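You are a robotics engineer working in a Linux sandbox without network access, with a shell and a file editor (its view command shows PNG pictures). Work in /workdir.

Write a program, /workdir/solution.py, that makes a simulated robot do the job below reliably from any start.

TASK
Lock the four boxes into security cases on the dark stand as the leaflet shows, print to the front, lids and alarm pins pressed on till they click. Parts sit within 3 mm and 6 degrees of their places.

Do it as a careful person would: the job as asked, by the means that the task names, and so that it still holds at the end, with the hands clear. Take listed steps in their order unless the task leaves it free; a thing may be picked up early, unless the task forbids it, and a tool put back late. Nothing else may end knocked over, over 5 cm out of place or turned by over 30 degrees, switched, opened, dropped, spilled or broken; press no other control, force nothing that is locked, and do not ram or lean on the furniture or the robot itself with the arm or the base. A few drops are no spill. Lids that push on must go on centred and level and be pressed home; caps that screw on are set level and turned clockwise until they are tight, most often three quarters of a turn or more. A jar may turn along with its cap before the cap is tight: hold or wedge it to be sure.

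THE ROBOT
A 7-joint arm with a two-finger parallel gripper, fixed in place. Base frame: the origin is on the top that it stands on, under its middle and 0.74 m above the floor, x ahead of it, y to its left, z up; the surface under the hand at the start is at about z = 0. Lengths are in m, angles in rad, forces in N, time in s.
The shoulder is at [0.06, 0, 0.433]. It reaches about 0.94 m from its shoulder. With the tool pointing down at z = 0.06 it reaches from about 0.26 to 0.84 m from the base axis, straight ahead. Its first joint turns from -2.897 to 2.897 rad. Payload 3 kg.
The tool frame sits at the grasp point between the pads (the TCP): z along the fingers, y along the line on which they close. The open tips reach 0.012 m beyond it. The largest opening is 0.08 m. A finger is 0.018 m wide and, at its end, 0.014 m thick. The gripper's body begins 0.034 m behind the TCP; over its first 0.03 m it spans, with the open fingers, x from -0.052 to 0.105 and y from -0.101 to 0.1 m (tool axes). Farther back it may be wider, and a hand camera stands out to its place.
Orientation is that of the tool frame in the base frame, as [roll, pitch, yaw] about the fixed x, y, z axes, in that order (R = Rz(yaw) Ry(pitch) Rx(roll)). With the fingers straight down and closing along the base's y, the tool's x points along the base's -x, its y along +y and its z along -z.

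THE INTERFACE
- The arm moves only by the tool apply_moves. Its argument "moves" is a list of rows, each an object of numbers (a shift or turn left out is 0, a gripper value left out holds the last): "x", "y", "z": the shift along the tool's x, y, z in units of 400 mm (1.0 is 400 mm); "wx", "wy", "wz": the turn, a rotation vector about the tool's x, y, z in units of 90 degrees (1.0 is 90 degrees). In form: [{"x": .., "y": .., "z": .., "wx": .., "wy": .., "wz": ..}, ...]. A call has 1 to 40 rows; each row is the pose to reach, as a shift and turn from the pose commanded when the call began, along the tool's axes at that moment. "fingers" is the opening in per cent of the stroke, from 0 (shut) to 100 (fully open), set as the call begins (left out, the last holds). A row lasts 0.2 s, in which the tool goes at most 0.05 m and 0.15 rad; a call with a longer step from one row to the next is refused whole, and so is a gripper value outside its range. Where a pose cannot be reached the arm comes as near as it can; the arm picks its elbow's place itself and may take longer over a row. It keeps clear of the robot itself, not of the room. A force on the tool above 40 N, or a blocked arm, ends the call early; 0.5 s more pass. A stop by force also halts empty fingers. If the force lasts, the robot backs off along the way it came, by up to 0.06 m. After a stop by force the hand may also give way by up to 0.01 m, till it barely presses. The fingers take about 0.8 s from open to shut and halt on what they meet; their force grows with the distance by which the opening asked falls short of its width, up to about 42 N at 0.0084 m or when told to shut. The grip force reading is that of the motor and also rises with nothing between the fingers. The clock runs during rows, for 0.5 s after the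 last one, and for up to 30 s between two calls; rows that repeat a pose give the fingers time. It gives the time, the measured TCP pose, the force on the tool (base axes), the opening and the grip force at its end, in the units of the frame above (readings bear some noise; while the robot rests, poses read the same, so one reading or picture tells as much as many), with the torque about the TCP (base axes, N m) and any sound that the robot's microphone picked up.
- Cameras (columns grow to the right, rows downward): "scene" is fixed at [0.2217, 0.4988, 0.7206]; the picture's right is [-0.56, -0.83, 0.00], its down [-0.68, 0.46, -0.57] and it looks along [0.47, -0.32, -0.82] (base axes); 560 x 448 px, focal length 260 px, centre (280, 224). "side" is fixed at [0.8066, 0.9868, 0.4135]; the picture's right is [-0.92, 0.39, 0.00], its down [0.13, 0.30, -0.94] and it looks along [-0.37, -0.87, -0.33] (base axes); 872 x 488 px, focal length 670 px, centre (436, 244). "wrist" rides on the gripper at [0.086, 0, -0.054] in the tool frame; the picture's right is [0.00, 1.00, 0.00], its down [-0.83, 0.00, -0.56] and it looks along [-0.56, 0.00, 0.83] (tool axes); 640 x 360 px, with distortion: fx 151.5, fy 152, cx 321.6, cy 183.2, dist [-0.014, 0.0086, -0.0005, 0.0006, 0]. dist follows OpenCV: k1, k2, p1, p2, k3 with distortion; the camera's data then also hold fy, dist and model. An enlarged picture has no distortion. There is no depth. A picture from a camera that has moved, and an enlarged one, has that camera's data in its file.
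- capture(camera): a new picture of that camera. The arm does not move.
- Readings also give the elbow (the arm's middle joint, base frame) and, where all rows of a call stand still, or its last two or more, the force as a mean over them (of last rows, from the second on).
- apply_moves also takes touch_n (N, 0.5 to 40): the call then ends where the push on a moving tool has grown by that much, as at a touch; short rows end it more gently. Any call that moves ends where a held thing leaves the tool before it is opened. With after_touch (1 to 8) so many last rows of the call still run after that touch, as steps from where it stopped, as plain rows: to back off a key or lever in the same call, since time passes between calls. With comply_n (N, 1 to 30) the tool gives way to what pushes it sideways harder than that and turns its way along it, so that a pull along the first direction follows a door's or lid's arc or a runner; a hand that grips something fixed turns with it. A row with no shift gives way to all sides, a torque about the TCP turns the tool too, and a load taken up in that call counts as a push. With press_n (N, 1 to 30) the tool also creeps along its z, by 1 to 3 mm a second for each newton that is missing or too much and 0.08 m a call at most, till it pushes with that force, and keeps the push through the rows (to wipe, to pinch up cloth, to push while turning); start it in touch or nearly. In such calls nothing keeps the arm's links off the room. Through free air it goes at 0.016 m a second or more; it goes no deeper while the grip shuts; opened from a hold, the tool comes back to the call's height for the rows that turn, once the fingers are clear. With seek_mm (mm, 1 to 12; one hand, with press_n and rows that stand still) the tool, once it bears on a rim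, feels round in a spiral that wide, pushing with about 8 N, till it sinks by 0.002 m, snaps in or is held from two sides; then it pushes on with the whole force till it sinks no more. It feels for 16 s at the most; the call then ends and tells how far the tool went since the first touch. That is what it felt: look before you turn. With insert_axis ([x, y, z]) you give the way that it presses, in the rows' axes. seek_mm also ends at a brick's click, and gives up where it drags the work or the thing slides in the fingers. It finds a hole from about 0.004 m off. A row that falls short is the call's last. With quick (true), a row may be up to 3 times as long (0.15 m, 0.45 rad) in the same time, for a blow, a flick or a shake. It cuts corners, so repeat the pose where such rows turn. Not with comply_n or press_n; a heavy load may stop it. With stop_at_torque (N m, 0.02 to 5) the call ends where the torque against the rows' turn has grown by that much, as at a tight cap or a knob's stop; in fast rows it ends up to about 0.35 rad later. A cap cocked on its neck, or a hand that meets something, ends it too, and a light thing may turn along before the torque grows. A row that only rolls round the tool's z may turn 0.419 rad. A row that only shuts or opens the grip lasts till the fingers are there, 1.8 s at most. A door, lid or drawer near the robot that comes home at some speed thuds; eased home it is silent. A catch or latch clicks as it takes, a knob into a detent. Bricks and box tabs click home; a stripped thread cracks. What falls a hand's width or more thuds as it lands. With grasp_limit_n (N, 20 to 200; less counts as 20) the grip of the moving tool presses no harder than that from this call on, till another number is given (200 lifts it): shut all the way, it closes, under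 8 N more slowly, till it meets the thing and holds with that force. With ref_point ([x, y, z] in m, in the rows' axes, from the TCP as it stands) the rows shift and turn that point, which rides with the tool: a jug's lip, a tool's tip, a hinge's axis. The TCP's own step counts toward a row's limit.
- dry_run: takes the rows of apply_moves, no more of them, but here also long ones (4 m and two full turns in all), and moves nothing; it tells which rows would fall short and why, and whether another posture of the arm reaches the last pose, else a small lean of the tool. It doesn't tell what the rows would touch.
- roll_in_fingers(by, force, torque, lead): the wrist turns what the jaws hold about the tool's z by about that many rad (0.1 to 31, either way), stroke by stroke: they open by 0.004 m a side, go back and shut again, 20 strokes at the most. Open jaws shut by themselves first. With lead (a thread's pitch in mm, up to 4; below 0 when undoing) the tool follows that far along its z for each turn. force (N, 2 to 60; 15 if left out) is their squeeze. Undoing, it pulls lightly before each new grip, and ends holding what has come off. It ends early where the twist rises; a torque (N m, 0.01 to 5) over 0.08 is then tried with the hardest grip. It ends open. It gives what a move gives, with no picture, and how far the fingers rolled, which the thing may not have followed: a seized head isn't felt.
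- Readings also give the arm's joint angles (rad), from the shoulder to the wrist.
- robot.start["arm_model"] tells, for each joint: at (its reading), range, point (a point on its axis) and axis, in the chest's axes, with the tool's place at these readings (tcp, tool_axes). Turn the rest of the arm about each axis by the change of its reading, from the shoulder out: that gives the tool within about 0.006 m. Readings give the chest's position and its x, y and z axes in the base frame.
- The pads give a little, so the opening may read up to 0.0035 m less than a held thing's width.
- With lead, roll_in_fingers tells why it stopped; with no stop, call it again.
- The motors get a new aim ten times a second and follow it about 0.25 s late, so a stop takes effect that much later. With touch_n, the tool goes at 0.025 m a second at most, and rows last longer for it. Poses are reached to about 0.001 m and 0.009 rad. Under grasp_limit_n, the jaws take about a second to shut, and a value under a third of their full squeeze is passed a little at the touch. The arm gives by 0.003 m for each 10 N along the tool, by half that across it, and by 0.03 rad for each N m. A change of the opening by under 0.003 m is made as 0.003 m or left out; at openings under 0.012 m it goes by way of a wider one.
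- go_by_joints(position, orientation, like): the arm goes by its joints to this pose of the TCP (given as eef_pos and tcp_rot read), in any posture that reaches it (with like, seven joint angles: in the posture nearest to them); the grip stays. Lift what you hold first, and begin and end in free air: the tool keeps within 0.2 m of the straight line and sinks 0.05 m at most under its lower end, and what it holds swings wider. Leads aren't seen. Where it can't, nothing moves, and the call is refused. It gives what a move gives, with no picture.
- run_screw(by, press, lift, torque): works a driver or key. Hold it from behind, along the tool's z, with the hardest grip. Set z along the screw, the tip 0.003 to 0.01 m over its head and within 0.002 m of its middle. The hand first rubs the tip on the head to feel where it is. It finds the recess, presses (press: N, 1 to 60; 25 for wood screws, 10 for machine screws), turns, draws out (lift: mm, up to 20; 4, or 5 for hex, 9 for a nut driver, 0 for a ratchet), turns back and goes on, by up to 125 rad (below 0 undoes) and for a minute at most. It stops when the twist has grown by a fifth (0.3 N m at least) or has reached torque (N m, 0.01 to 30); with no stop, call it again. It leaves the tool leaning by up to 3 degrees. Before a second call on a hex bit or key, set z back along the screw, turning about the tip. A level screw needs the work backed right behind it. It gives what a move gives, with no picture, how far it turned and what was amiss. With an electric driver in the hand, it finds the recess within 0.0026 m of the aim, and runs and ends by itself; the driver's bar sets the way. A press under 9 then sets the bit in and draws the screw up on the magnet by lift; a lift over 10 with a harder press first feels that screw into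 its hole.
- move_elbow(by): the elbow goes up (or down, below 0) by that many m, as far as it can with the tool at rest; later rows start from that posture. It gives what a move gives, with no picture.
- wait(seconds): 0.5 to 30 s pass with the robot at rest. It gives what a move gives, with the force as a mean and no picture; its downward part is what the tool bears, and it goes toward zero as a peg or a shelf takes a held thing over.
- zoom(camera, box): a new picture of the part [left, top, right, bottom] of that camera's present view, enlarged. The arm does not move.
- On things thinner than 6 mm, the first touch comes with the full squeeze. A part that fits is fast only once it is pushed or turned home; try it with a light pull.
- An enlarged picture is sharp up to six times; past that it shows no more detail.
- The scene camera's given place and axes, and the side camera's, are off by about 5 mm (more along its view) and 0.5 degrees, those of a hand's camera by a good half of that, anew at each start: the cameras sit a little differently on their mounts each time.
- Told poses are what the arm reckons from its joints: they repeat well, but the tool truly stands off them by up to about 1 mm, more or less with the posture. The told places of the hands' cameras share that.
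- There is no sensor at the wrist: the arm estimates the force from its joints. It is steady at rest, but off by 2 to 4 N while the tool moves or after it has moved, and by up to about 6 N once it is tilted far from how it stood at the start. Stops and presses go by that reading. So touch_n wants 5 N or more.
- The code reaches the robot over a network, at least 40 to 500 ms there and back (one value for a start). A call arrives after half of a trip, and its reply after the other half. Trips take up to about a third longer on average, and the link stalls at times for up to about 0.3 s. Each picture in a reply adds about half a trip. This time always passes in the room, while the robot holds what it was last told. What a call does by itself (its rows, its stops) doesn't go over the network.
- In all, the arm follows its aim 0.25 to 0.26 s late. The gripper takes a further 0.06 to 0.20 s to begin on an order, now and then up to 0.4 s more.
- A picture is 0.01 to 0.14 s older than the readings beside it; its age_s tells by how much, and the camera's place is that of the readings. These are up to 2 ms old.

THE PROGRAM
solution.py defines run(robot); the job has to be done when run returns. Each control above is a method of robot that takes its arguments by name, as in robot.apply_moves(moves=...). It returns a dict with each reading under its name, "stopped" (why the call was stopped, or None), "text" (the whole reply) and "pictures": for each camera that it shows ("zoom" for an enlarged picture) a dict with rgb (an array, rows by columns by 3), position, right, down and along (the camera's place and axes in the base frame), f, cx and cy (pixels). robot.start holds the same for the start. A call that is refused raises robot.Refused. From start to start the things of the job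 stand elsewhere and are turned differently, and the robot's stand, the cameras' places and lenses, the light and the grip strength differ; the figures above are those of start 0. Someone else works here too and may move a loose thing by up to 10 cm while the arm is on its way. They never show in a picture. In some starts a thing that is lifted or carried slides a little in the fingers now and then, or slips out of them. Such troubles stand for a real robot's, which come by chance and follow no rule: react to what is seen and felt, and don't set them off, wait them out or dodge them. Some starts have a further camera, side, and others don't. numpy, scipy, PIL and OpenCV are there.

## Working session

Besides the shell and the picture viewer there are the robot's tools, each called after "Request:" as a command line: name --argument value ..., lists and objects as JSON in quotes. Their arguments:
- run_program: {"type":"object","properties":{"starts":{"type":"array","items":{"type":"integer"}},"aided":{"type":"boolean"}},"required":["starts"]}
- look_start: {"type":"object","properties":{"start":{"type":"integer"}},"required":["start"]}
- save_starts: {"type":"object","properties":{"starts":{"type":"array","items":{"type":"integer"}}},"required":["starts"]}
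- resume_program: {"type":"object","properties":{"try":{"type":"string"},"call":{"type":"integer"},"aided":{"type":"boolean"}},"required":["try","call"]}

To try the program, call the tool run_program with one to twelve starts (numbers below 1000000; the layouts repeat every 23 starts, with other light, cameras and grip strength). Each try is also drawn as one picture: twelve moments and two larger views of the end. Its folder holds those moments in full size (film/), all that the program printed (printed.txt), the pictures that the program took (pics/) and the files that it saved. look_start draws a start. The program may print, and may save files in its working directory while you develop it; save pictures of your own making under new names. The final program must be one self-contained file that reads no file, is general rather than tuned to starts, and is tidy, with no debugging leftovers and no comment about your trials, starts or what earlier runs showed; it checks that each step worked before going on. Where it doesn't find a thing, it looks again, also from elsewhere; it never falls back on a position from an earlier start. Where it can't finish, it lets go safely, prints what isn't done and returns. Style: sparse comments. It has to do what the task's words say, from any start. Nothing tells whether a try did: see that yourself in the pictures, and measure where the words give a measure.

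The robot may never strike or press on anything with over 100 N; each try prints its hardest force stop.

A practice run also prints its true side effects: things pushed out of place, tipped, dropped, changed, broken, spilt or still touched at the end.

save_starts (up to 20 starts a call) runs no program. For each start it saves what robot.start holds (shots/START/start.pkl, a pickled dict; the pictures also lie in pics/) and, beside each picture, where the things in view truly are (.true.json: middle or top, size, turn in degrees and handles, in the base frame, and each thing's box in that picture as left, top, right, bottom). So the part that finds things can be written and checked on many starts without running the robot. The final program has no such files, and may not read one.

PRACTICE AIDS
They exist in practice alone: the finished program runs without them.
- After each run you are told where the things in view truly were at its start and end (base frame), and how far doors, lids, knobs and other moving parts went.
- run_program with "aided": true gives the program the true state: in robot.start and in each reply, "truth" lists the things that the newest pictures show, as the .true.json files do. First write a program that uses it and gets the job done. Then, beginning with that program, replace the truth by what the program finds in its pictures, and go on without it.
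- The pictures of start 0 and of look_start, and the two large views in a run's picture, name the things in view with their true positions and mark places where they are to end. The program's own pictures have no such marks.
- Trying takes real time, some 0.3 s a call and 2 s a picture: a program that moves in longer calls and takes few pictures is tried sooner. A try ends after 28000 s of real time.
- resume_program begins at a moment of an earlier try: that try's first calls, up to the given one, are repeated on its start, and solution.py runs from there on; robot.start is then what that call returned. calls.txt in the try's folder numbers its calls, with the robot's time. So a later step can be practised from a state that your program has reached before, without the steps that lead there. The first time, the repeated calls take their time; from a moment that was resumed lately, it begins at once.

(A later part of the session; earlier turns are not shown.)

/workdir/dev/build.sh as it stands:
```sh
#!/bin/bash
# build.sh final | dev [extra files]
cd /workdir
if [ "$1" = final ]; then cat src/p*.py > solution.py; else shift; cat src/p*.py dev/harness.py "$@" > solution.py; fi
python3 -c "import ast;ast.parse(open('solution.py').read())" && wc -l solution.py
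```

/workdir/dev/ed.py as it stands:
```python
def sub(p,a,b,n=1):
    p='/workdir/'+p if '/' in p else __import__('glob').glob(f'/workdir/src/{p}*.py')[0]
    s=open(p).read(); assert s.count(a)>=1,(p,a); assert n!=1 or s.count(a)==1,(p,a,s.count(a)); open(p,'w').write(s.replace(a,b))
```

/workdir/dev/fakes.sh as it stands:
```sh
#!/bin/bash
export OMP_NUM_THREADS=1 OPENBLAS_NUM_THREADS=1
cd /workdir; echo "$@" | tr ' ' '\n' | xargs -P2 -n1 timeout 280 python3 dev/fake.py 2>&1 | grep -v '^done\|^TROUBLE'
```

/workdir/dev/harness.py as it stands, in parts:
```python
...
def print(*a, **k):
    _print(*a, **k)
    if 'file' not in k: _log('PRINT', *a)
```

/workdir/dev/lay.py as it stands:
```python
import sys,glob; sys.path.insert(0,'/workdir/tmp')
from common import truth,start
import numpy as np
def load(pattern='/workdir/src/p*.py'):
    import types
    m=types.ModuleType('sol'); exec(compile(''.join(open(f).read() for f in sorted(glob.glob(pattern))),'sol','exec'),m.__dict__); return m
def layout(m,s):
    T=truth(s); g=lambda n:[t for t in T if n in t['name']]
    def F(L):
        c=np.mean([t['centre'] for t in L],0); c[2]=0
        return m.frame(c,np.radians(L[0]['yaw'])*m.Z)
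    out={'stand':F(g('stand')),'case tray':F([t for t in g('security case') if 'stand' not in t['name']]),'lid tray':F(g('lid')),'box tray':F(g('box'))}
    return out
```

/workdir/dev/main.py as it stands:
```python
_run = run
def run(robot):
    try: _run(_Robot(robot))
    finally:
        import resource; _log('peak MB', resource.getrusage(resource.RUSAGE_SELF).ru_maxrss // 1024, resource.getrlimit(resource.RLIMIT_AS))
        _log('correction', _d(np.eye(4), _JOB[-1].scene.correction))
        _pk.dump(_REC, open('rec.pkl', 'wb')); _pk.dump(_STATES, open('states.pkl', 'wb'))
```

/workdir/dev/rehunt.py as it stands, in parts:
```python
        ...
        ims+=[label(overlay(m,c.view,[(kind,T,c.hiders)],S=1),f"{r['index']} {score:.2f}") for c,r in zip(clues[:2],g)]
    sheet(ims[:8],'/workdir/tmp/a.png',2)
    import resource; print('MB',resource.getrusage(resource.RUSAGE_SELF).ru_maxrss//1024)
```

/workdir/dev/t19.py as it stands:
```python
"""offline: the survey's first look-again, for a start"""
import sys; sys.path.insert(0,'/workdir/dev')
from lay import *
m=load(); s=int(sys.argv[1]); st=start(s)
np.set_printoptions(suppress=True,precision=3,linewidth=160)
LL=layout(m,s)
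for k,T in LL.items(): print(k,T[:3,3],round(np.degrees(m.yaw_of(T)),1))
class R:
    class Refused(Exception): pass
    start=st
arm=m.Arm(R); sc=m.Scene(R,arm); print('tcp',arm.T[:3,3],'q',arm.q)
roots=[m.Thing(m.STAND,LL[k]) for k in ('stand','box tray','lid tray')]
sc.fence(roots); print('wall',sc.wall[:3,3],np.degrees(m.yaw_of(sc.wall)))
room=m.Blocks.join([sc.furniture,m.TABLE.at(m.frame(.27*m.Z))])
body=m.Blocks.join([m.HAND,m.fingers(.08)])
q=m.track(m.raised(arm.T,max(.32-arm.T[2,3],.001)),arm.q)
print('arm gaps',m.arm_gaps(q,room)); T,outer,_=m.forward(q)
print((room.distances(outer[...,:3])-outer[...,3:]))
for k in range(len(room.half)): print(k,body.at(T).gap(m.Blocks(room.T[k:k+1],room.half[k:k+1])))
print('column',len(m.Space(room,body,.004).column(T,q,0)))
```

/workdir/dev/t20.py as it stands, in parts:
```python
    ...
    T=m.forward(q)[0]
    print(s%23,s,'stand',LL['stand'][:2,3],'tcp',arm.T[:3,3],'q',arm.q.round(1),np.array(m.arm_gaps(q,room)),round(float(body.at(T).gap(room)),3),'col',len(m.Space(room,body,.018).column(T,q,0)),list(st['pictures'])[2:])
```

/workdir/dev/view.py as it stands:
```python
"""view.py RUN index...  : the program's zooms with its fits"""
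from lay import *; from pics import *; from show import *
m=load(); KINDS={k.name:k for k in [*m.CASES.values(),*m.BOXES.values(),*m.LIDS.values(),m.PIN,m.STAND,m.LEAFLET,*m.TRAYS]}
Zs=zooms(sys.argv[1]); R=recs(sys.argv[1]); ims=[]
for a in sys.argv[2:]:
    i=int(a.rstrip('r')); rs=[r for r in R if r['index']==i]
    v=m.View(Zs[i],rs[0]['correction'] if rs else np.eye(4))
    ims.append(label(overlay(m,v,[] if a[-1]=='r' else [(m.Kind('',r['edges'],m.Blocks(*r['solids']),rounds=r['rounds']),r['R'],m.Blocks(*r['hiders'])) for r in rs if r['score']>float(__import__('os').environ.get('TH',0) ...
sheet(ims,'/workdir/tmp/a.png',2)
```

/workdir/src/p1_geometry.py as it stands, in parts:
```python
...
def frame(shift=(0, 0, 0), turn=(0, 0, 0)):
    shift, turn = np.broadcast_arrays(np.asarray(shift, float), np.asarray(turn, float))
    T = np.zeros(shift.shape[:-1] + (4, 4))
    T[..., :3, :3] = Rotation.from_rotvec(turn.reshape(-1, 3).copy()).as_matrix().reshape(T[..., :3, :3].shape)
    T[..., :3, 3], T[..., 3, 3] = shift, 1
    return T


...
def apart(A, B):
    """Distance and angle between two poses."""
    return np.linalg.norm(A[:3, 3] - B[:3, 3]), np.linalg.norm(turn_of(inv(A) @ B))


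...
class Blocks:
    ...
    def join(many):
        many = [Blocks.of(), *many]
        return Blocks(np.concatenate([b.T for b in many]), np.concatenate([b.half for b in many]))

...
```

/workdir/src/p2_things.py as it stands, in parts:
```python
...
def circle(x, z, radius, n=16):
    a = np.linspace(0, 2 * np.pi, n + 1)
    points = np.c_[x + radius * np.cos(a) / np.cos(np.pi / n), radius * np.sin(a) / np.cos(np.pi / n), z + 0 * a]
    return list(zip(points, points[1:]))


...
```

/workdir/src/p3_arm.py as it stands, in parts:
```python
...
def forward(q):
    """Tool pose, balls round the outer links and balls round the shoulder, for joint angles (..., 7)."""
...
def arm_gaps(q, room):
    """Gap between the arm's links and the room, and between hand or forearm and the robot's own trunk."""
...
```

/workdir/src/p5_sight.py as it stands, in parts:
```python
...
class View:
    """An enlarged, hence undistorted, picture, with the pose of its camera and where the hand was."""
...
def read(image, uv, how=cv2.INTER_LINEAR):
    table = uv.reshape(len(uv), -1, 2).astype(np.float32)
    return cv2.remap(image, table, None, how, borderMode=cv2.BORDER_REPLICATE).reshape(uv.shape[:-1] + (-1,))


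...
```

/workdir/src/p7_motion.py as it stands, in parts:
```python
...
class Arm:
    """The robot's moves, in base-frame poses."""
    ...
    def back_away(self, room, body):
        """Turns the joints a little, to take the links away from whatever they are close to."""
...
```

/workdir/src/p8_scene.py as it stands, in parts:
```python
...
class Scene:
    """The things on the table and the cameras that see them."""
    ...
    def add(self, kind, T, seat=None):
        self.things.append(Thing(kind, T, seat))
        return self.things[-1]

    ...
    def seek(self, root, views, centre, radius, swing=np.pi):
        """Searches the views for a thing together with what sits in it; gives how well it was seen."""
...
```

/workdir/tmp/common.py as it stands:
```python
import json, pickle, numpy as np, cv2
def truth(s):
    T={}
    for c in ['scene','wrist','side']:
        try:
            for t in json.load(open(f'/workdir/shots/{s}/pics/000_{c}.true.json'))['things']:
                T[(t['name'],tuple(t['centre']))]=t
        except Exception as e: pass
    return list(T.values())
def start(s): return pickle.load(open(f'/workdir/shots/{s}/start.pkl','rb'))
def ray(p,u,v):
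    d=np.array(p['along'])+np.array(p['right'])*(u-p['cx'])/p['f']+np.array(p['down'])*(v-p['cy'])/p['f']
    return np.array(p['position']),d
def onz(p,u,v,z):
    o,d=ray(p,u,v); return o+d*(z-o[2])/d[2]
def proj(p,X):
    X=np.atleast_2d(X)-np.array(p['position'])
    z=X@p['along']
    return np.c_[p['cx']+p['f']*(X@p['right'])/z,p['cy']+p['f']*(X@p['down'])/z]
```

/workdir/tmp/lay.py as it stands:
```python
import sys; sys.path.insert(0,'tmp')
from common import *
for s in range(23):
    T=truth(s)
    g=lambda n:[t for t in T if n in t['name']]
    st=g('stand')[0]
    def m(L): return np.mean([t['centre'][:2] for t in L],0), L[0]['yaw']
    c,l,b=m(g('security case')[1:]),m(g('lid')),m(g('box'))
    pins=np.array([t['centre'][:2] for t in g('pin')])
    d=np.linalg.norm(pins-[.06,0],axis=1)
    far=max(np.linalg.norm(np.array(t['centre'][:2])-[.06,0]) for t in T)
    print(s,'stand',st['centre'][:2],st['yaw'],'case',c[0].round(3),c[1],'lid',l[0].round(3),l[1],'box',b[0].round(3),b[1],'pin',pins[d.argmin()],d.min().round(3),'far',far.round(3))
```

```bash
cd /workdir && python3 - <<'E'
import sys; sys.path.insert(0,'dev')
from lay import *
import cv2
from common import proj
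m=load()
ims=[]
for s in (1052,63,1006,1010,14,1043):
    st=start(s)
    for c in ('scene','side'):
        p=st['pictures'][c]; im=p['rgb'].copy()
        P=proj(p,np.array([[-.15,.17,z] for z in np.arange(.1,1.2,.05)]))
        for u in P: cv2.circle(im,tuple(map(int,u)),3,(255,0,0),-1)
        u=proj(p,np.array(st['elbow']))[0]; cv2.circle(im,tuple(map(int,u)),4,(0,255,0),-1)
        im=cv2.resize(im,(int(im.shape[1]*300/im.shape[0]),300)); cv2.putText(im,str(s),(5,20),0,.7,(255,255,0),2); ims.append(im)
    print(s,st['elbow'],st['pictures']['scene']['position'],st['pictures']['side']['position'])
rows=[np.hstack(ims[k:k+4]) for k in range(0,12,4)]
cv2.imwrite('tmp/a.png',np.vstack(rows)[...,::-1])
E
```

```text
1052 [-0.001, -0.003, 0.7539] [0.3981 0.4993 0.5607] [-0.2686  1.1706  0.4567]
63 [-0.0181, 0.1509, 0.7119] [0.3981 0.4997 0.5606] [-0.0868  1.2315  0.5267]
1006 [0.1449, 0.0849, 0.737] [0.0512 0.4988 0.7204] [-0.0941  1.2497  0.4874]
1010 [0.048, 0.081, 0.7488] [0.3981 0.4995 0.5606] [-0.1099  1.2743  0.482 ]
14 [0.035, 0.115, 0.7381] [0.0515 0.5002 0.7203] [-0.1569  1.2704  0.3496]
1043 [0.0889, -0.042, 0.7558] [ 0.4    -0.4982  0.7205] [1.1656 0.2776 0.3225]
```

View /workdir/tmp/a.png

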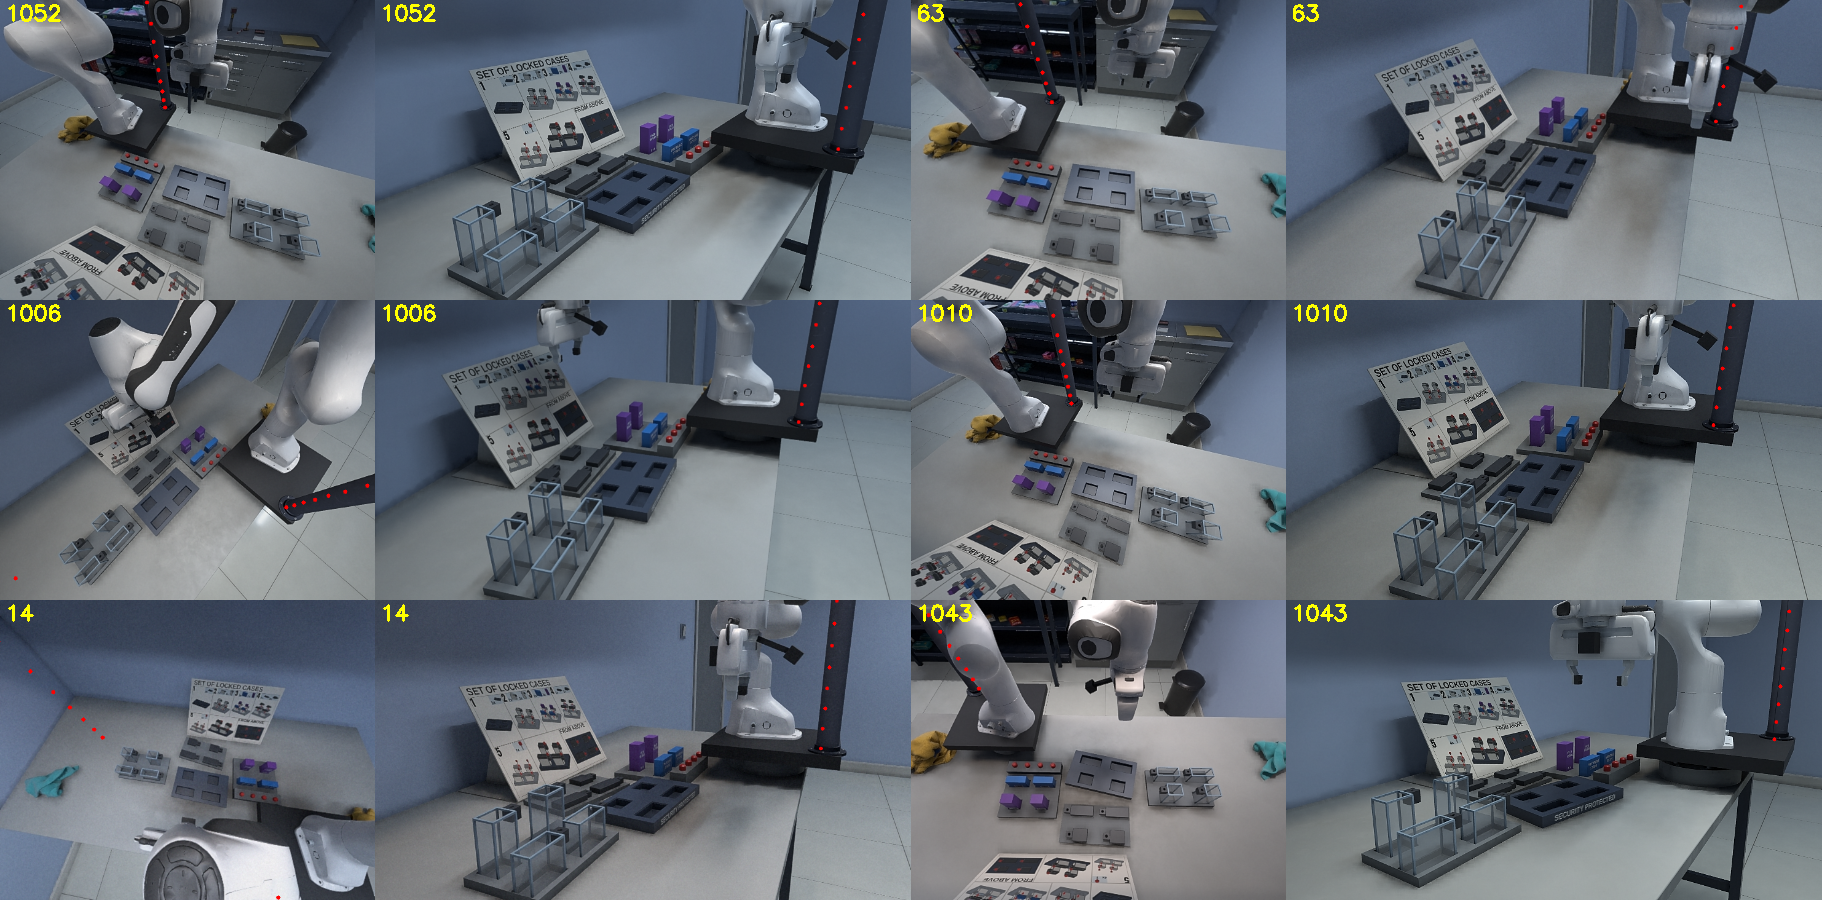

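```bash
cd /workdir && python3 dev/t19.py 1052 | cut -c1-100 | sed -n 5,32p; python3 - <<'E'
import sys; sys.path.insert(0,'dev')
from lay import *
m=load(); np.set_printoptions(suppress=True,precision=3)
st=start(1052); q=np.array(st['joint angles']); print(q, m.forward(q)[1], m.forward(q)[0][:3,3])
E
```

```text
tcp [-0.054  0.378  0.289] q [ 1.171 -0.274  0.737  2.717  0.305  0.651  1.642]
wall [0.629 0.383 0.   ] -88.33329571956082
arm gaps (np.float64(-0.05082555304570681), np.float64(0.13418082220769417))
[[ 0.477  0.371  0.392  0.036  0.283  0.632  0.498  0.207]
 [ 0.477  0.371  0.392  0.016  0.283  0.707  0.571  0.207]
 [ 0.541  0.431  0.434 -0.033  0.231  0.722  0.577  0.271]
 [ 0.6    0.49   0.481 -0.051  0.19   0.716  0.566  0.33 ]
 [ 0.635  0.525  0.511 -0.002  0.109  0.622  0.472  0.365]
 [ 0.477  0.38   0.413  0.074  0.283  0.633  0.499  0.207]
 [ 0.527  0.44   0.479  0.119  0.243  0.638  0.495  0.257]
 [ 0.481  0.396  0.44   0.118  0.287  0.637  0.504  0.211]
 [ 0.426  0.345  0.395  0.118  0.342  0.637  0.519  0.156]
 [ 0.679  0.569  0.554  0.11   0.061  0.637  0.487  0.409]
 [ 0.702  0.592  0.577  0.134  0.038  0.543  0.393  0.432]
 [ 0.551  0.441  0.426  0.168  0.189  0.547  0.399  0.281]]
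0 0.30791830786609675
1 0.19791830786609665
2 0.2122015928165422
3 0.05470984588417751
4 0.39991473585355747
5 0.6297076477602157
6 0.4797076477602156
7 0.037918307866096596
column 0
[ 1.171 -0.274  0.737  2.717  0.305  0.651  1.642] [[-0.048  0.29   0.496  0.05 ]
 [-0.123  0.285  0.496  0.05 ]
 [-0.129  0.235  0.56   0.044]
 [-0.111  0.194  0.616  0.035]
 [-0.038  0.151  0.679  0.058]
 [-0.051  0.335  0.496  0.05 ]
 [-0.054  0.378  0.541  0.045]
 [-0.054  0.378  0.496  0.046]
 [-0.054  0.378  0.441  0.046]
 [-0.048 -0.018  0.745  0.06 ]
 [ 0.045  0.012  0.763  0.06 ]
 [ 0.04  -0.047  0.616  0.06 ]] [-0.054  0.378  0.289]
```

```bash
cd /workdir/dev && python3 - <<'E'
from ed import sub
sub('p7','''        if min(arm_gaps(self.q, room)) < .004:
            self.back_away(room, body)
''','''        for _ in range(2):
            if min(arm_gaps(self.q, room)) < .004:
                self.back_away(room, body)
''')
E
cd /workdir && cat > dev/t21.py <<'E'
"""offline: the survey's first search on the start pictures"""
import os; os.environ['OMP_NUM_THREADS']='1'; os.environ['OPENBLAS_NUM_THREADS']='1'
import sys,time; sys.path.insert(0,'/workdir/dev')
from lay import *
m=load(); m.cv2.setNumThreads(1)
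for s in map(int,sys.argv[1:]):
    st=start(s); LL=layout(m,s); t0=time.time()
    class R:
        class Refused(Exception): pass
        start=st
    sc=m.Scene(R,m.Arm(R)); sc.stand=sc.add(m.STAND,np.eye(4)); roots=[sc.stand]
    for kind in m.TRAYS:
        roots.append(tray:=sc.add(kind,np.eye(4)))
        for part,spot in kind.parts: sc.add(part,m.frame(spot),tray)
    out=[]
    for names in (('scene','wrist'),):
        views=[m.View(p) for k,p in st['pictures'].items() if k in names]
        for r in roots:
            r.T[:]=r.T; score=sc.seek(r,views,.15*m.X,.84); d,a=m.apart(r.T,LL[r.kind.name])
            out.append(f"{r.kind.name[:4]} {score:.2f}"+(' WRONG' if score>m.SURE and (d>.06 or a>.15) else ' miss' if score<m.SURE else ''))
    print(s%23,s,' | '.join(out),f'{time.time()-t0:.0f}s',flush=True)
E
dev/build.sh dev dev/main.py; dev/fakes.sh 63 1052; head -12 /tmp/fk/log1052.txt
```

```text
1892 solution.py
1052  robot s 423 cpu 114 swings 39 1.66 1.13 0.13A 0.27A 0.73 0.04 0.30 0.08 0.22 1.48 0.19 0.05 0.66 0.66 1.37 0.82 0.35 0.14
63  robot s 423 cpu 120 swings 39 1.66 1.13 0.13A 0.27A 0.73 0.04 0.30 0.08 0.22 1.48 0.19 0.05 0.66 0.66 1.37 0.82 0.35 0.14
  #1 t1 n3 z320.0   [-0.3  0.2 -0.  -0.3  0.6  2.6] F [0. 0. 0.] w80.0
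  #2 t3 swing [ 73. 488. 356.] [ 1.  -0.2  0.5  2.5  0.2  0.6  1.7] dq 0.0 w80.0
  #3 t6 swing [165. 404. 427.] [ 1.4 -0.4 -0.1  2.4 -0.   1.1  0.3] dq 0.0 w80.0
  #5 t10 swing [265. 497. 376.] [ 0.9  0.1  0.3  2.1 -0.4  1.  -1.1] dq 0.0 w80.0
review 
  see[5] wide box 1.00 [0. 0. 0. 0. 0. 0.] f152 [245. 245.   4.] -90.0
  see[5] wide box 1.00 [0. 0. 0. 0. 0. 0.] f152 [245. 145.   4.] -90.0
  see[5] tall box 1.00 [0. 0. 0. 0. 0. 0.] f152 [325. 245.   4.] -90.0
  see[5] tall box 1.00 [0. 0. 0. 0. 0. 0.] f152 [325. 145.   4.] -90.0
  see[5] pin 1.00 [0. 0. 0. 0. 0. 0.] f152 [180. 270.  37.] -90.0
  see[5] pin 1.00 [0. 0. 0. 0. 0. 0.] f152 [180. 220.  37.] -90.0
  see[5] pin 1.00 [0. 0. 0. 0. 0. 0.] f152 [180. 170.  37.] -90.0
```

```bash
cd /workdir && (echo 63 $(seq 1000 1059) | tr ' ' '\n' | xargs -P2 -n8 python3 dev/t21.py > tmp/t21.txt 2>&1); sort -n tmp/t21.txt | grep 'WRONG\|miss\|Error'; wc -l tmp/t21.txt; tail -3 tmp/t21.txt
```

```text
0 1012 stan 0.87 | box  0.62 miss | case 0.51 miss | lid  0.52 miss 17s
0 1035 stan 0.90 | box  0.62 miss | case 0.57 miss | lid  0.58 miss 15s
0 1058 stan 0.89 | box  0.65 | case 0.58 miss | lid  0.62 miss 16s
1 1013 stan 0.84 | box  0.66 | case 0.42 miss | lid  0.68 18s
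1 1036 stan 0.90 | box  0.59 miss | case 0.53 miss | lid  0.69 17s
1 1059 stan 0.88 | box  0.61 miss | case 0.63 | lid  0.70 17s
2 1014 stan 0.85 | box  0.72 | case 0.41 miss | lid  0.63 18s
2 1037 stan 0.82 | box  0.58 miss | case 0.49 miss | lid  0.68 15s
3 1015 stan 0.85 | box  0.53 miss | case 0.49 miss | lid  0.57 miss 16s
3 1038 stan 0.88 | box  0.64 | case 0.55 miss | lid  0.65 16s
4 1016 stan 0.91 | box  0.67 | case 0.58 miss | lid  0.73 16s
4 1039 stan 0.77 | box  0.56 miss | case 0.52 miss | lid  0.60 miss 16s
5 1017 stan 0.84 | box  0.63 | case 0.30 miss | lid  0.67 15s
5 1040 stan 0.85 | box  0.58 miss | case 0.60 miss | lid  0.64 18s
6 1018 stan 0.83 | box  0.54 miss | case 0.44 miss | lid  0.56 miss 18s
6 1041 stan 0.84 | box  0.59 miss | case 0.53 miss | lid  0.66 16s
7 1019 stan 0.83 | box  0.67 | case 0.61 miss | lid  0.62 17s
7 1042 stan 0.89 | box  0.68 | case 0.52 miss | lid  0.62 15s
8 1020 stan 0.86 | box  0.62 miss | case 0.50 miss | lid  0.58 miss 17s
9 1021 stan 0.89 | box  0.62 miss | case 0.50 miss | lid  0.64 17s
9 1044 stan 0.78 | box  0.60 miss | case 0.51 miss | lid  0.64 15s
10 1022 stan 0.86 | box  0.65 | case 0.48 miss | lid  0.48 miss 17s
10 1045 stan 0.91 | box  0.67 | case 0.48 miss | lid  0.59 miss 17s
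11 1023 stan 0.82 | box  0.65 | case 0.50 miss | lid  0.63 15s
11 1046 stan 0.84 | box  0.66 | case 0.57 miss | lid  0.68 15s
12 1001 stan 0.83 | box  0.22 miss | case 0.40 miss | lid  0.64 17s
12 1024 stan 0.80 | box  0.20 miss | case 0.43 miss | lid  0.58 miss 15s
12 1047 stan 0.88 | box  0.65 | case 0.53 miss | lid  0.68 17s
13 1002 stan 0.89 | box  0.51 miss | case 0.46 miss | lid  0.66 16s
13 1025 stan 0.83 | box  0.41 miss | case 0.42 miss | lid  0.54 miss 16s
13 1048 stan 0.87 | box  0.61 miss | case 0.62 | lid  0.68 15s
14 1049 stan 0.72 | box  0.57 miss | case 0.53 miss | lid  0.60 miss 18s
15 1004 stan 0.81 | box  0.62 miss | case 0.59 miss | lid  0.59 miss 16s
15 1027 stan 0.81 | box  0.57 miss | case 0.58 miss | lid  0.66 16s
15 1050 stan 0.85 | box  0.23 miss | case 0.33 miss | lid  0.60 miss 16s
16 1005 stan 0.86 | box  0.55 miss | case 0.45 miss | lid  0.45 miss 17s
16 1028 stan 0.92 | box  0.40 miss | case 0.47 miss | lid  0.54 miss 16s
16 1051 stan 0.85 | box  0.47 miss | case 0.40 miss | lid  0.49 miss 16s
17 1006 stan 0.91 | box  0.65 | case 0.60 miss | lid  0.58 miss 17s
17 1029 stan 0.74 | box  0.50 miss | case 0.50 miss | lid  0.70 17s
17 1052 stan 0.82 | box  0.60 miss | case 0.63 | lid  0.68 15s
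18 1007 stan 0.82 | box  0.44 miss | case 0.42 miss | lid  0.57 miss 18s
18 1030 stan 0.83 | box  0.52 miss | case 0.39 miss | lid  0.51 miss 17s
18 1053 stan 0.83 | box  0.59 miss | case 0.48 miss | lid  0.57 miss 15s
19 1008 stan 0.85 | box  0.59 miss | case 0.46 miss | lid  0.61 miss 18s
19 1031 stan 0.86 | box  0.61 miss | case 0.52 miss | lid  0.63 15s
19 1054 stan 0.90 | box  0.59 miss | case 0.46 miss | lid  0.62 miss 15s
20 1009 stan 0.91 | box  0.55 miss | case 0.51 miss | lid  0.73 18s
20 1032 stan 0.85 | box  0.57 miss | case 0.51 miss | lid  0.64 16s
20 1055 stan 0.81 | box  0.56 miss | case 0.50 miss | lid  0.64 17s
21 1010 stan 0.82 | box  0.58 miss | case 0.64 | lid  0.66 17s
22 1011 stan 0.88 | box  0.63 | case 0.52 miss | lid  0.75 17s
22 1034 stan 0.82 | box  0.60 miss | case 0.45 miss | lid  0.66 15s
22 1057 stan 0.83 | box  0.63 | case 0.50 miss | lid  0.70 16s
61 tmp/t21.txt
17 1052 stan 0.82 | box  0.60 miss | case 0.63 | lid  0.68 15s
18 1053 stan 0.83 | box  0.59 miss | case 0.48 miss | lid  0.57 miss 15s
19 1054 stan 0.90 | box  0.59 miss | case 0.46 miss | lid  0.62 miss 15s
```

```bash
cd /workdir && for d in runs/01[2-8]_start*; do python3 - $d <<'E'
import sys,re
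d=sys.argv[1]
try: L=open(d+'/log.txt').read().split('\n')
except: sys.exit()
best={}
for l in L:
    if l.startswith('== advance'): break
    if l.startswith('review'): best[('R','')]=0
    g=re.match(r'  see\[(\d+)\] (case tray|lid tray|box tray|leaflet) ([\d.]+)',l)
    if g: k=(g[1],g[2][:3]); best[k]=max(best.get(k,0),float(g[3]))
print(d[5:],' '.join(f'{a}{b}:{v:.2f}'.replace('0.','.') if a!='R' else '|' for (a,b),v in best.items()))
E
done 2>&1 | cut -c1-200
```

```text
012_start10 1box:.74 1lid:.32 2lid:.61 3lid:.70 | 9lea:.86 10box:.66 11cas:.71 12lid:.64
012_start12 1cas:.21 1lid:.64 2cas:.56 3cas:.78 | 9lea:.85 10box:.74 11cas:.73 12lid:.68
012_start13 1box:.66 | 7lea:.31 8lea:.28 9box:.76 10cas:.74 11lid:.76 12lea:.94
012_start14 1cas:.64 1lid:.79 | 7lea:.94 8box:.77 9cas:.79 10lid:.74
012_start16 | 6lea:.86 7box:.69 8cas:.72 9lid:.66
012_start9 1cas:.58 2cas:.61 3cas:.19 4cas:.67 | 10lea:.27 11lea:.27 12box:.73 13cas:.74 14lid:.74 15lea:.79
015_start23 | 6lea:.88 7box:.69 8cas:.75 9lid:.68
015_start25 1box:.70 | 7lea:.93 8box:.72 9cas:.76 10lid:.68
015_start26 | 6lea:.97 7box:.76 8cas:.78 9lid:.81
015_start27 1cas:.70 | 7lea:.31 8lea:.30 9box:.75 10cas:.75 11lid:.75 12lea:.95
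015_start30 1cas:.70 | 7lea:.38 8lea:.36 9box:.75 10cas:.77 11lid:.78 12lea:.87
015_start38 1box:.71 | 7lea:.39 8lea:.36 9box:.74 10cas:.74 11lid:.75 12lea:.80
015_start40 1cas:.70 | 7lea:.95 8box:.77 9cas:.81 10lid:.75
015_start43 | 6lea:.98 7box:.77 8cas:.81 9lid:.76
016_start38 1box:.71 | 7lea:.38 8lea:.28 9box:.74 10cas:.74 11lid:.76 12lea:.80
016_start40 1cas:.70 | 7lea:.96 8box:.77 9cas:.81 10lid:.75
017_start24 1box:.66 | 7lea:.32 8lea:.32 9box:.78 10cas:.76 11lid:.80 12lea:.85
017_start42 1box:.83 1lid:.84 | 7lea:.92 8box:.76 9cas:.77 10lid:.77
018_start47 | 6lea:.36 7lea:.39 8box:.74 9cas:.73 10lid:.77 11lea:.84
018_start51 1lid:.71 | 7lea:.40 8lea:.38 9box:.73 10cas:.73 11lid:.77 12lea:.83
018_start52 1box:.77 | 7lea:.95 8box:.75 9cas:.80 10lid:.78
018_start54 | 6lea:.31 7lea:.31 8box:.75 9cas:.80 10lid:.75 11lea:.82
018_start57 | 6lea:.37 7lea:.37 8box:.76 9cas:.76 10lid:.78 11lea:.95
018_start61 1box:.73 | 7lea:.41 8lea:.41 9box:.75 10cas:.76 11lid:.78 12lea:.82
018_start63 
018_start64 1box:.79 | 7lea:.41 8lea:.36 9box:.80 10cas:.82 11lid:.75 12lea:.89
018_start67 1cas:.73 | 7lea:.92 8box:.75 9cas:.74 10lid:.70
018_start68 1box:.65 | 7lea:.43 8lea:.45 9box:.78 10cas:.77 11lid:.81 12lea:.89
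```

```bash
cd /workdir && n=$(grep -n "did not end in its place" runs/018_start64/log.txt | cut -d: -f1); sed -n "$((n-22)),$((n+22))p" runs/018_start64/log.txt | cut -c1-170
```

```text
  #160 t292 n7 z137.5   [  0.7   0.6   2.3   6.9 -10.2   1.2] F [-1.  0.  6.] w23.6 8
  #161 EXTRA stopped in row 5: the force on the tool changed by as much as was asked; the commanded pose now lies on the row's line, as far along as the tool got ["stoppe
  #161 t294 n8 z98.0  FAIL [  2.3   0.2  33.5   8.1 -16.    0.7] F [-1. -1.  5.] w23.9 10
  #162 t295 n3 z161.5   [-1.9  0.2 -2.2 -4.2 13.9  1.3] F [-1. -1. -1.] w23.9
  held[39] wide box 0.76 [   0.5   -0.3   -3.3   -1.  -260.7    2.6] True
  see[39] stand 0.77 [-0.4  0.2 -0.1 -0.3  0.1 -1.5] f292 [458.3 143.3  -2.3] -135.7
  see[39] wide case 0.81 [-0.6 -0.1 -0.1 -0.2 -0.2 -0.1] f292 [480.7 221.4   5.5] -135.6
  #164 t298 n5 z154.0   [-2.  -0.3 -2.3 -7.4 13.8 -3.6] F [-3.  1.  0.] w23.9
  #165 EXTRA stopped in row 7: the force on the tool changed by as much as was asked; the commanded pose now lies on the row's line, as far along as the tool got ["stoppe
  #165 t300 n8 z134.0  FAIL [-1.8  0.3  4.5 -7.5 11.  -5.3] F [-2. -1.  2.] w23.9 8
  #166 t301 n2 z158.0   [-0.9 -0.  -0.4  0.9  5.2  4.4] F [-2.  2.  0.] w23.9
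  held[40] wide box 0.88 [  -0.1    0.4    4.4    1.7 -110.    -4.7] True
  see[40] stand 0.75 [ 0.5 -0.3  0.3 -0.2  0.3  0.8] f306 [457.7 143.1  -2. ] -135.7
  see[40] wide case 0.70 [-0.1 -0.   0.1  0.1 -0.1 -4. ] f306 [480.1 221.3   5.9] -135.8
  #168 t303 n3 z158.7   [ 0.2 -0.5 -0.6  0.7  8.   1.2] F [-2.  0.  0.] w23.9
  #169 t305 n7 z138.7   [ 0.4  0.   2.2 -2.7  8.8  1.7] F [-3. -0.  7.] w23.9 8
  #170 EXTRA stopped in row 6: the force on the tool changed by as much as was asked; the commanded pose now lies on the row's line, as far along as the tool got ["stoppe
  #170 t307 n8 z99.2  FAIL [ 2.4  1.9 24.5  0.   6.   3.7] F [-2. -1.  1.] w23.9 10
  #171 t308 n1 z123.7 o37  [ 0.   0.  -0.1 -0.  -0.  -0. ] F [-2. -1.  0.] w36.9
  #172 t309 n3 z163.7   [-0.6 -0.3 -0.2 -0.7  0.7 -2. ] F [-0.  0. -2.] w36.9
  see[41] wide box 0.02 [ 0.3  1.6 -0.1 -4.4  0.4  5.3] f603 [481.  220.    9.9] -135.5
  see[41] wide box 0.08 [  0.3   2.9   2.5 -37.6   3.8 -24.1] f603 [481.9 219.1  12.5] -137.2
PRINT the wide box did not end in its place
  #174 t310 n1 z163.7   [-0.5 -0.1 -0.4 -0.   1.4 -0.2] F [-0.  0. -2.] w36.9
== advance after call 174
  #175 t311 n2 z179.5   [ 0.  -0.2  0.2  0.  -0.  -2. ] F [-3.  0. -2.] w36.9
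search_round wide box [480. 221.   0.]
  #176 t314 swing [499. 253. 242.] [ 0.5  0.3  0.1  2.2 -0.2  1.  -0.3] dq 0.0 w36.9
  #178 t320 swing [540. 256. 234.] [ 0.7  0.4 -0.2  2.1  0.1  0.9 -3.2] dq 0.07 w36.9
  #180 t324 swing [539. 118. 211.] [-0.3  0.3  0.4  2.3  0.4  0.7 -2.3] dq 0.01 w36.9
  see[42] stand 0.71 [-0.1  0.2 -0.4 -0.1  0.1 -1.9] f218 [457.9 143.1  -2.5] -135.8
  see[43] stand 0.64 [-0.1  0.1  0.   0.2  0.   1.5] f242 [457.9 143.1  -2. ] -135.6
  see[44] stand 0.67 [-0.3 -0.7 -0.   0.3 -0.4  0.1] f258 [457.4 143.8  -2.1] -135.7
  see[42] case tray 0.82 [ 1.1 -0.3  0.2  0.   0.  -1.9] f218 [674.9 322.8  -2.2] -134.9
  see[43] case tray 0.70 [ 2.7 -0.2 -0.  -0.  -0.   0.5] f242 [673.9 321.6  -2.4] -134.8
  see[44] case tray 0.82 [-0.  -0.6  0.4 -0.2  0.   0.1] f258 [675.6 323.8  -2. ] -134.8
  see[42] lid tray 0.82 [-0.  -0.4 -1.2 -0.2 -0.  -2.3] f218 [578.3  41.6  -1.2] -135.0
  see[43] lid tray 0.79 [-0.3  0.4 -1.1 -0.2  0.   0.9] f242 [579.1  41.2  -1.1] -134.8
  see[44] lid tray 0.77 [ 0.5  1.  -0.9  0.1 -0.   0.3] f258 [578.9  40.3  -0.9] -134.8
  HUNT [42, 43, 44] wide box 0.86 at [477. 218.  83.] up [0.66 0.   0.75] ceil 0.045 cpu 11
  #182 t342 swing [438. 196. 226.] [ 0.2  0.1  0.3  2.8  0.  -0.  -3.2] dq 0.08 w36.9
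  #184 t346 swing [522. 140. 202.] [-0.3  0.4  0.4  2.3  0.6  0.9 -2.4] dq 0.0 w36.9
  HUNT [45, 46] wide box 0.87 at [478. 219.  84.] up [ 0.66 -0.05 -0.75] ceil 0.053 cpu 8
  #186 t360 n4 z264.6   [-0.3 -0.1 -0.1 -4.1 -2.9 -2.2] F [ 1. -0.  0.] w36.9
  #188 t366 swing [426. 249. 266.] [ 2.4  0.4 -1.6  2.7 -0.1  0.4  1.4] dq 0.05 w36.9
```

```bash
cd /workdir && n=$(grep -n "did not end in its place" runs/018_start64/log.txt | cut -d: -f1); sed -n "$((n-42)),$((n-22))p" runs/018_start64/log.txt | cut -c1-150;  sed -n "$((n+23)),$((n+70))p" runs/018_start64/log.txt | grep -v "see\[" | cut -c1-150; python3 dev/view.py 018_start64 38 39 40 41r
```

```text
  #145 t269 n3 z132.9   [-0.7 -0.3  0.1  2.  -0.5  3. ] F [-1. -0. -1.] w36.9
  see[36] wide box 0.85 [-0.1 -0.1  0.3  3.2  0.7 10.4] f565 [390.4 133.5  10.4] -135.2
  (put cpu 3.0)
== advance after call 146
pick wide box cost 0.73 tcp [-0.  0. 58.] x [ 0.99 -0.   -0.12]
  #147 t272 n3 z165.9   [-0.4 -0.1  0.7  2.  -0.5  3. ] F [-2.  0. -2.] w36.9
  #148 t275 swing [313. -35. 147.] [-1.   0.2  0.3  2.9 -1.8 -0.   0.4] dq 0.02 w36.9
  see[37] wide box 0.91 [ 3.1 -0.6  0.3 -1.1  0.  -1.5] f545 [309.7 -36.9   4.3] -134.9
  #150 t276 n4 z82.3 o37  [ 0.2 -0.1  0.1 -2.5  0.5 -0.8] F [-0.  1.  2.] w36.9
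  #151 t278 n4 z62.3   [ 0.3 -0.1  0.4 -2.5  0.5 -0.8] F [-2.  2.  1.] w36.9 9
  #152 t279 n1 z62.3 o0  [ 0.4  0.   0.4 -2.5  0.5 -0.8] F [-2.  2.  1.] w23.9
put 
  #153 t282 n5 z155.3   [-0.6 -0.1 -0.3  0.4  0.6 -0.5] F [-2.  1.  0.] w23.9
  #154 go_by_joints REFUSED it found no way there; nothing moved
  #156 t286 swing [479. 222. 244.] [ 0.4  0.1  0.1  2.6  0.1  0.4 -0.4] dq 0.03 w23.6
  #157 t288 n5 z159.2   [ 0.3 -0.1  0.1 -2.3 -4.   1.8] F [-3.  1.  1.] w23.6
  held[38] wide box 0.85 [ 0.9 -0.2  7.8  1.3  2.9 -3.1] True
  see[38] stand 0.76 [ 0.1  0.3 -0.4 -0.2  0.3  0.1] f270 [457.9 143.1  -2.2] -135.6
  see[38] wide case 0.76 [-0.1 -0.2 -0.2 -0.   0.   1.9] f270 [479.8 220.9   5.6] -135.5
  #159 t290 n2 z157.5   [ 0.1 -0.2  0.2  2.  -2.4  3.4] F [-2.  1.  2.] w23.6
  #160 t292 n7 z137.5   [  0.7   0.6   2.3   6.9 -10.2   1.2] F [-1.  0.  6.] w23.6 8
  HUNT [45, 46, 47] wide box 0.88 at [477. 219.  83.] up [ 0.65 -0.   -0.76] ceil 0.053 cpu 10
  (search_round cpu 46.3)
== advance after call 189
  #190 t379 n2 z267.7   [-0.1  0.  -0.5 -4.3 -1.  -1.5] F [-1. -0. -2.] w36.9
review 
  #191 t384 swing [492.  85. 286.] [ 1.4 -0.1 -1.3  2.5  0.3  0.8  0.9] dq 0.08 w36.9
  (review cpu 4.7)
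== advance after call 197
pick wide box cost 0.44 tcp [ 7.  0. 58.] x [0.99 0.   0.12]
  #198 t394 swing [487. 228. 152.] [ 0.7  0.8 -0.1  1.7 -0.1  1.5 -0.2] dq 0.02 w36.9
  #200 t395 n2 z143.1 o37  [ 0.4  0.6  0.6  1.7 -5.3  3.2] F [-1.  0.  2.] w36.9
  #201 t397 n7 z113.1   [-0.3 -0.2 -0.   0.3 -3.8  3.2] F [-2. -0.  3.] w36.9 9
  #202 t398 n1 z113.1 o0  [-0.2 -0.1 -0.1  0.2  3.1  2.8] F [-2.  0.  2.] w23.9
put 
  #203 t400 n5 z191.1   [-0.2 -0.1  0.8  0.2  3.1  2.8] F [-2. -1. -1.] w23.9
  #204 t402 swing [476. 217. 186.] [ 0.4  0.3  0.   2.4 -0.1  0.6 -0.2] dq 0.01 w23.9
  #205 t403 n3 z160.9   [ 0.1  0.2  0.1 -4.3  2.1  2.2] F [-2. -0.  4.] w23.9
  held[55] wide box 0.85 [-0.2 -0.4  0.8  0.4 -0.9 -0.7] True
  #207 t405 n2 z151.0   [-0.1 -0.3 -0.2 -3.8  2.   1.6] F [-2. -0.  2.] w23.9
  #208 t407 n7 z131.0   [ 0.5 -0.2  0.5 -4.5  1.3  1.7] F [-3.  0.  2.] w23.9 8
  #209 t410 n8 z91.5   [ 0.2  0.4  0.6 -4.5  1.3  1.7] F [-2. -1.  2.] w23.9 10
  #210 t410 n1 z91.5 o37  [ 0.1  0.4  0.5 -4.5  1.3  1.7] F [-2. -1.  3.] w36.9
  #211 t412 n3 z131.5   [ 0.4  0.1  0.3 -4.5  1.3  1.7] F [-1.  0. -1.] w36.9
== advance after call 212
pick wide lid cost 0.39 tcp [-24.   0.  16.] x [ 0.93 -0.    0.36]
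```

View /workdir/tmp/a.png

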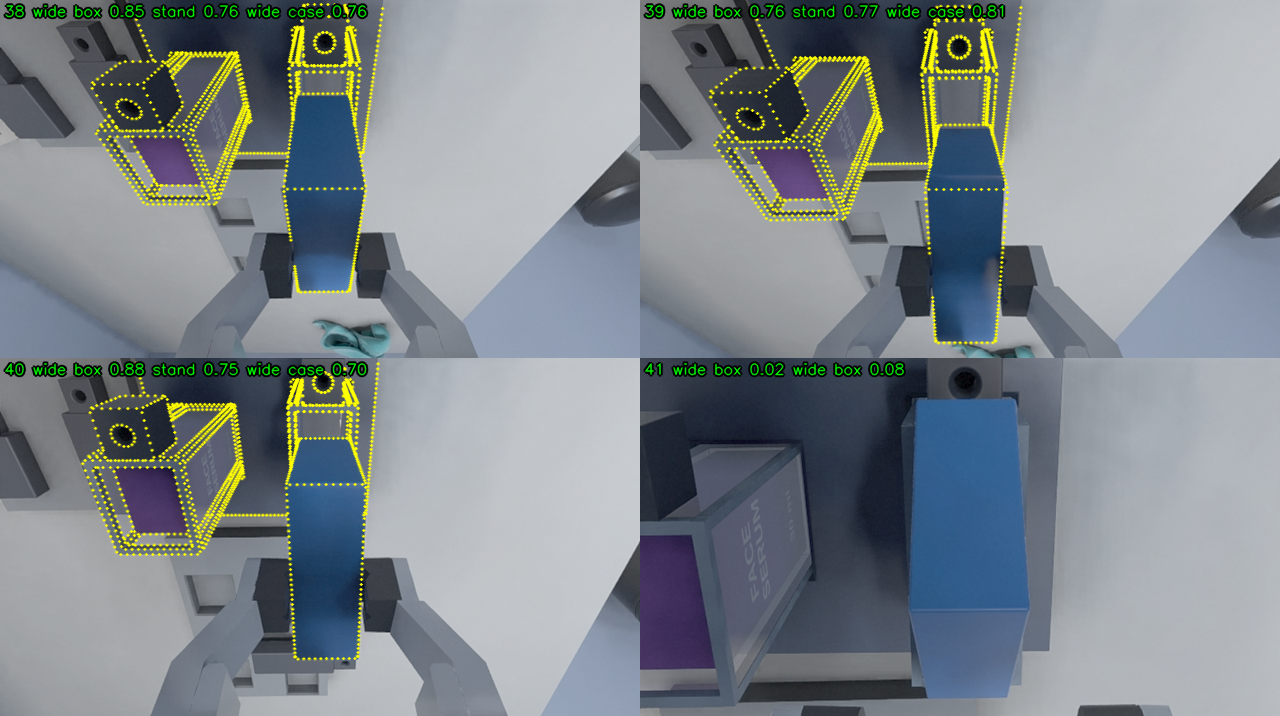

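```bash
cd /workdir && cat > dev/t22.py <<'E'
import re,glob,numpy as np,collections
R=collections.defaultdict(list)
num=lambda s:[float(x) for x in s.split()]
for d in sorted(glob.glob('/workdir/runs/01[2-9]_start*')+glob.glob('/workdir/runs/02*_start*')):
    try: L=open(d+'/log.txt').read().split('\n')
    except: continue
    kind=None; M=[]
    for l in L:
        if l.startswith('pick '): kind=l[5:].split(' cost')[0]+(' aside' if 'ASIDE' in l else '')
        g=re.match(r'  #(\d+) t\d+ n(\d+) z([\d.]+) (o\d+)? ?(FAIL)? ?\[(.*?)\] F \[(.*?)\] w([\d.]+) ?(\d+)?',l)
        if g: M.append((kind,int(g[1]),bool(g[5]),num(g[6]),num(g[7]),g[9]))
    for a,b,c in zip(M,M[1:],M[2:]):
        if b[5]=='8': R[b[0]].append((b[3][2]-a[3][2],b[4][2]-a[4][2],b[2],c[2] and c[5] is not None,d.split('/')[-1],b[1],c[3][2]))
for k,v in R.items():
    ok=[x for x in v if not x[2] and not x[3]]
    A=np.array([x[:2] for x in ok]); print(k,len(v),'ok dz',np.quantile(A[:,0],[0,.5,.95,1]).round(1),'dF',np.quantile(A[:,1],[0,.5,.95,1]).round(1))
    for x in v:
        if x[2] or x[3] or x[0]>2.2: print('    ',round(x[0],1),x[1],'stop1' if x[2] else '','stop2' if x[3] else '',*x[4:])
E
python3 dev/t22.py
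```

```text
wide case 55 ok dz [-0.9 -0.1  0.5  0.6] dF [-2.  0.  2.  2.]
     3.9 0.0 stop1  016_start38 46 -0.4
wide lid aside 36 ok dz [0.2 1.5 2.5 2.8] dF [0. 3. 6. 7.]
     1.9 0.0 stop1  012_start9 67 -0.1
     3.4 2.0 stop1  015_start26 68 -0.1
     2.5 4.0   016_start40 71 0.1
     2.3 4.0   017_start42 54 -0.0
     2.5 7.0   018_start51 59 2.1
     2.8 3.0   018_start51 75 -0.0
     2.3 3.0   018_start52 53 -0.2
     2.4 5.0   018_start64 61 1.8
tall case 54 ok dz [-0.7  0.1  0.6  1.1] dF [-3.   0.   2.4  4. ]
     -0.3 1.0  stop2 012_start9 117 0.3
     0.2 0.0  stop2 017_start42 70 0.1
tall box 60 ok dz [-1.   0.   0.8  2.7] dF [-2.   0.   1.2  6. ]
     -0.1 1.0  stop2 012_start9 133 70.9
     1.8 7.0  stop2 012_start9 201 72.3
     1.1 5.0  stop2 012_start9 246 70.0
     2.7 6.0   012_start9 255 2.5
     -0.1 1.0  stop2 015_start27 117 1.1
wide box 59 ok dz [-0.9  0.2  0.9  1.2] dF [-3.  0.  2.  2.]
     4.7 1.0 stop1  018_start61 163 0.2
     5.6 2.0 stop1  018_start61 167 -1.0
     2.1 4.0  stop2 018_start64 160 33.5
     6.8 2.0 stop1  018_start64 165 -0.4
     2.8 7.0  stop2 018_start64 169 24.5
wide lid 53 ok dz [-0.8  0.   0.8  1.1] dF [-2.   0.   2.4  3. ]
tall lid 54 ok dz [-1.   0.2  0.7  1.6] dF [-2.  0.  1.  3.]
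pin 106 ok dz [-0.8  0.1  0.8  1.4] dF [-2.  0.  2.  6.]
     -0.9 0.0  stop2 015_start40 305 7.9
     -0.7 2.0  stop2 015_start40 310 16.1
     0.4 -1.0  stop2 015_start40 315 15.3
     7.1 1.0 stop1  016_start40 311 -0.1
     4.5 -1.0 stop1  017_start24 553 0.1
     0.2 0.0  stop2 017_start24 557 5.6
     5.4 2.0 stop1  017_start24 590 -0.1
     5.1 0.0 stop1  017_start24 594 -0.4
     -0.7 0.0  stop2 017_start24 598 1.2
     5.6 2.0 stop1  017_start42 287 0.0Traceback (most recent call last):
  File "/workdir/dev/t22.py", line 16, in <module>
    A=np.array([x[:2] for x in ok]); print(k,len(v),'ok dz',np.quantile(A[:,0],[0,.5,.95,1]).round(1),'dF',np.quantile(A[:,1],[0,.5,.95,1]).round(1))
                                                                        ~^^^^^
IndexError: too many indices for array: array is 1-dimensional, but 2 were indexed
```

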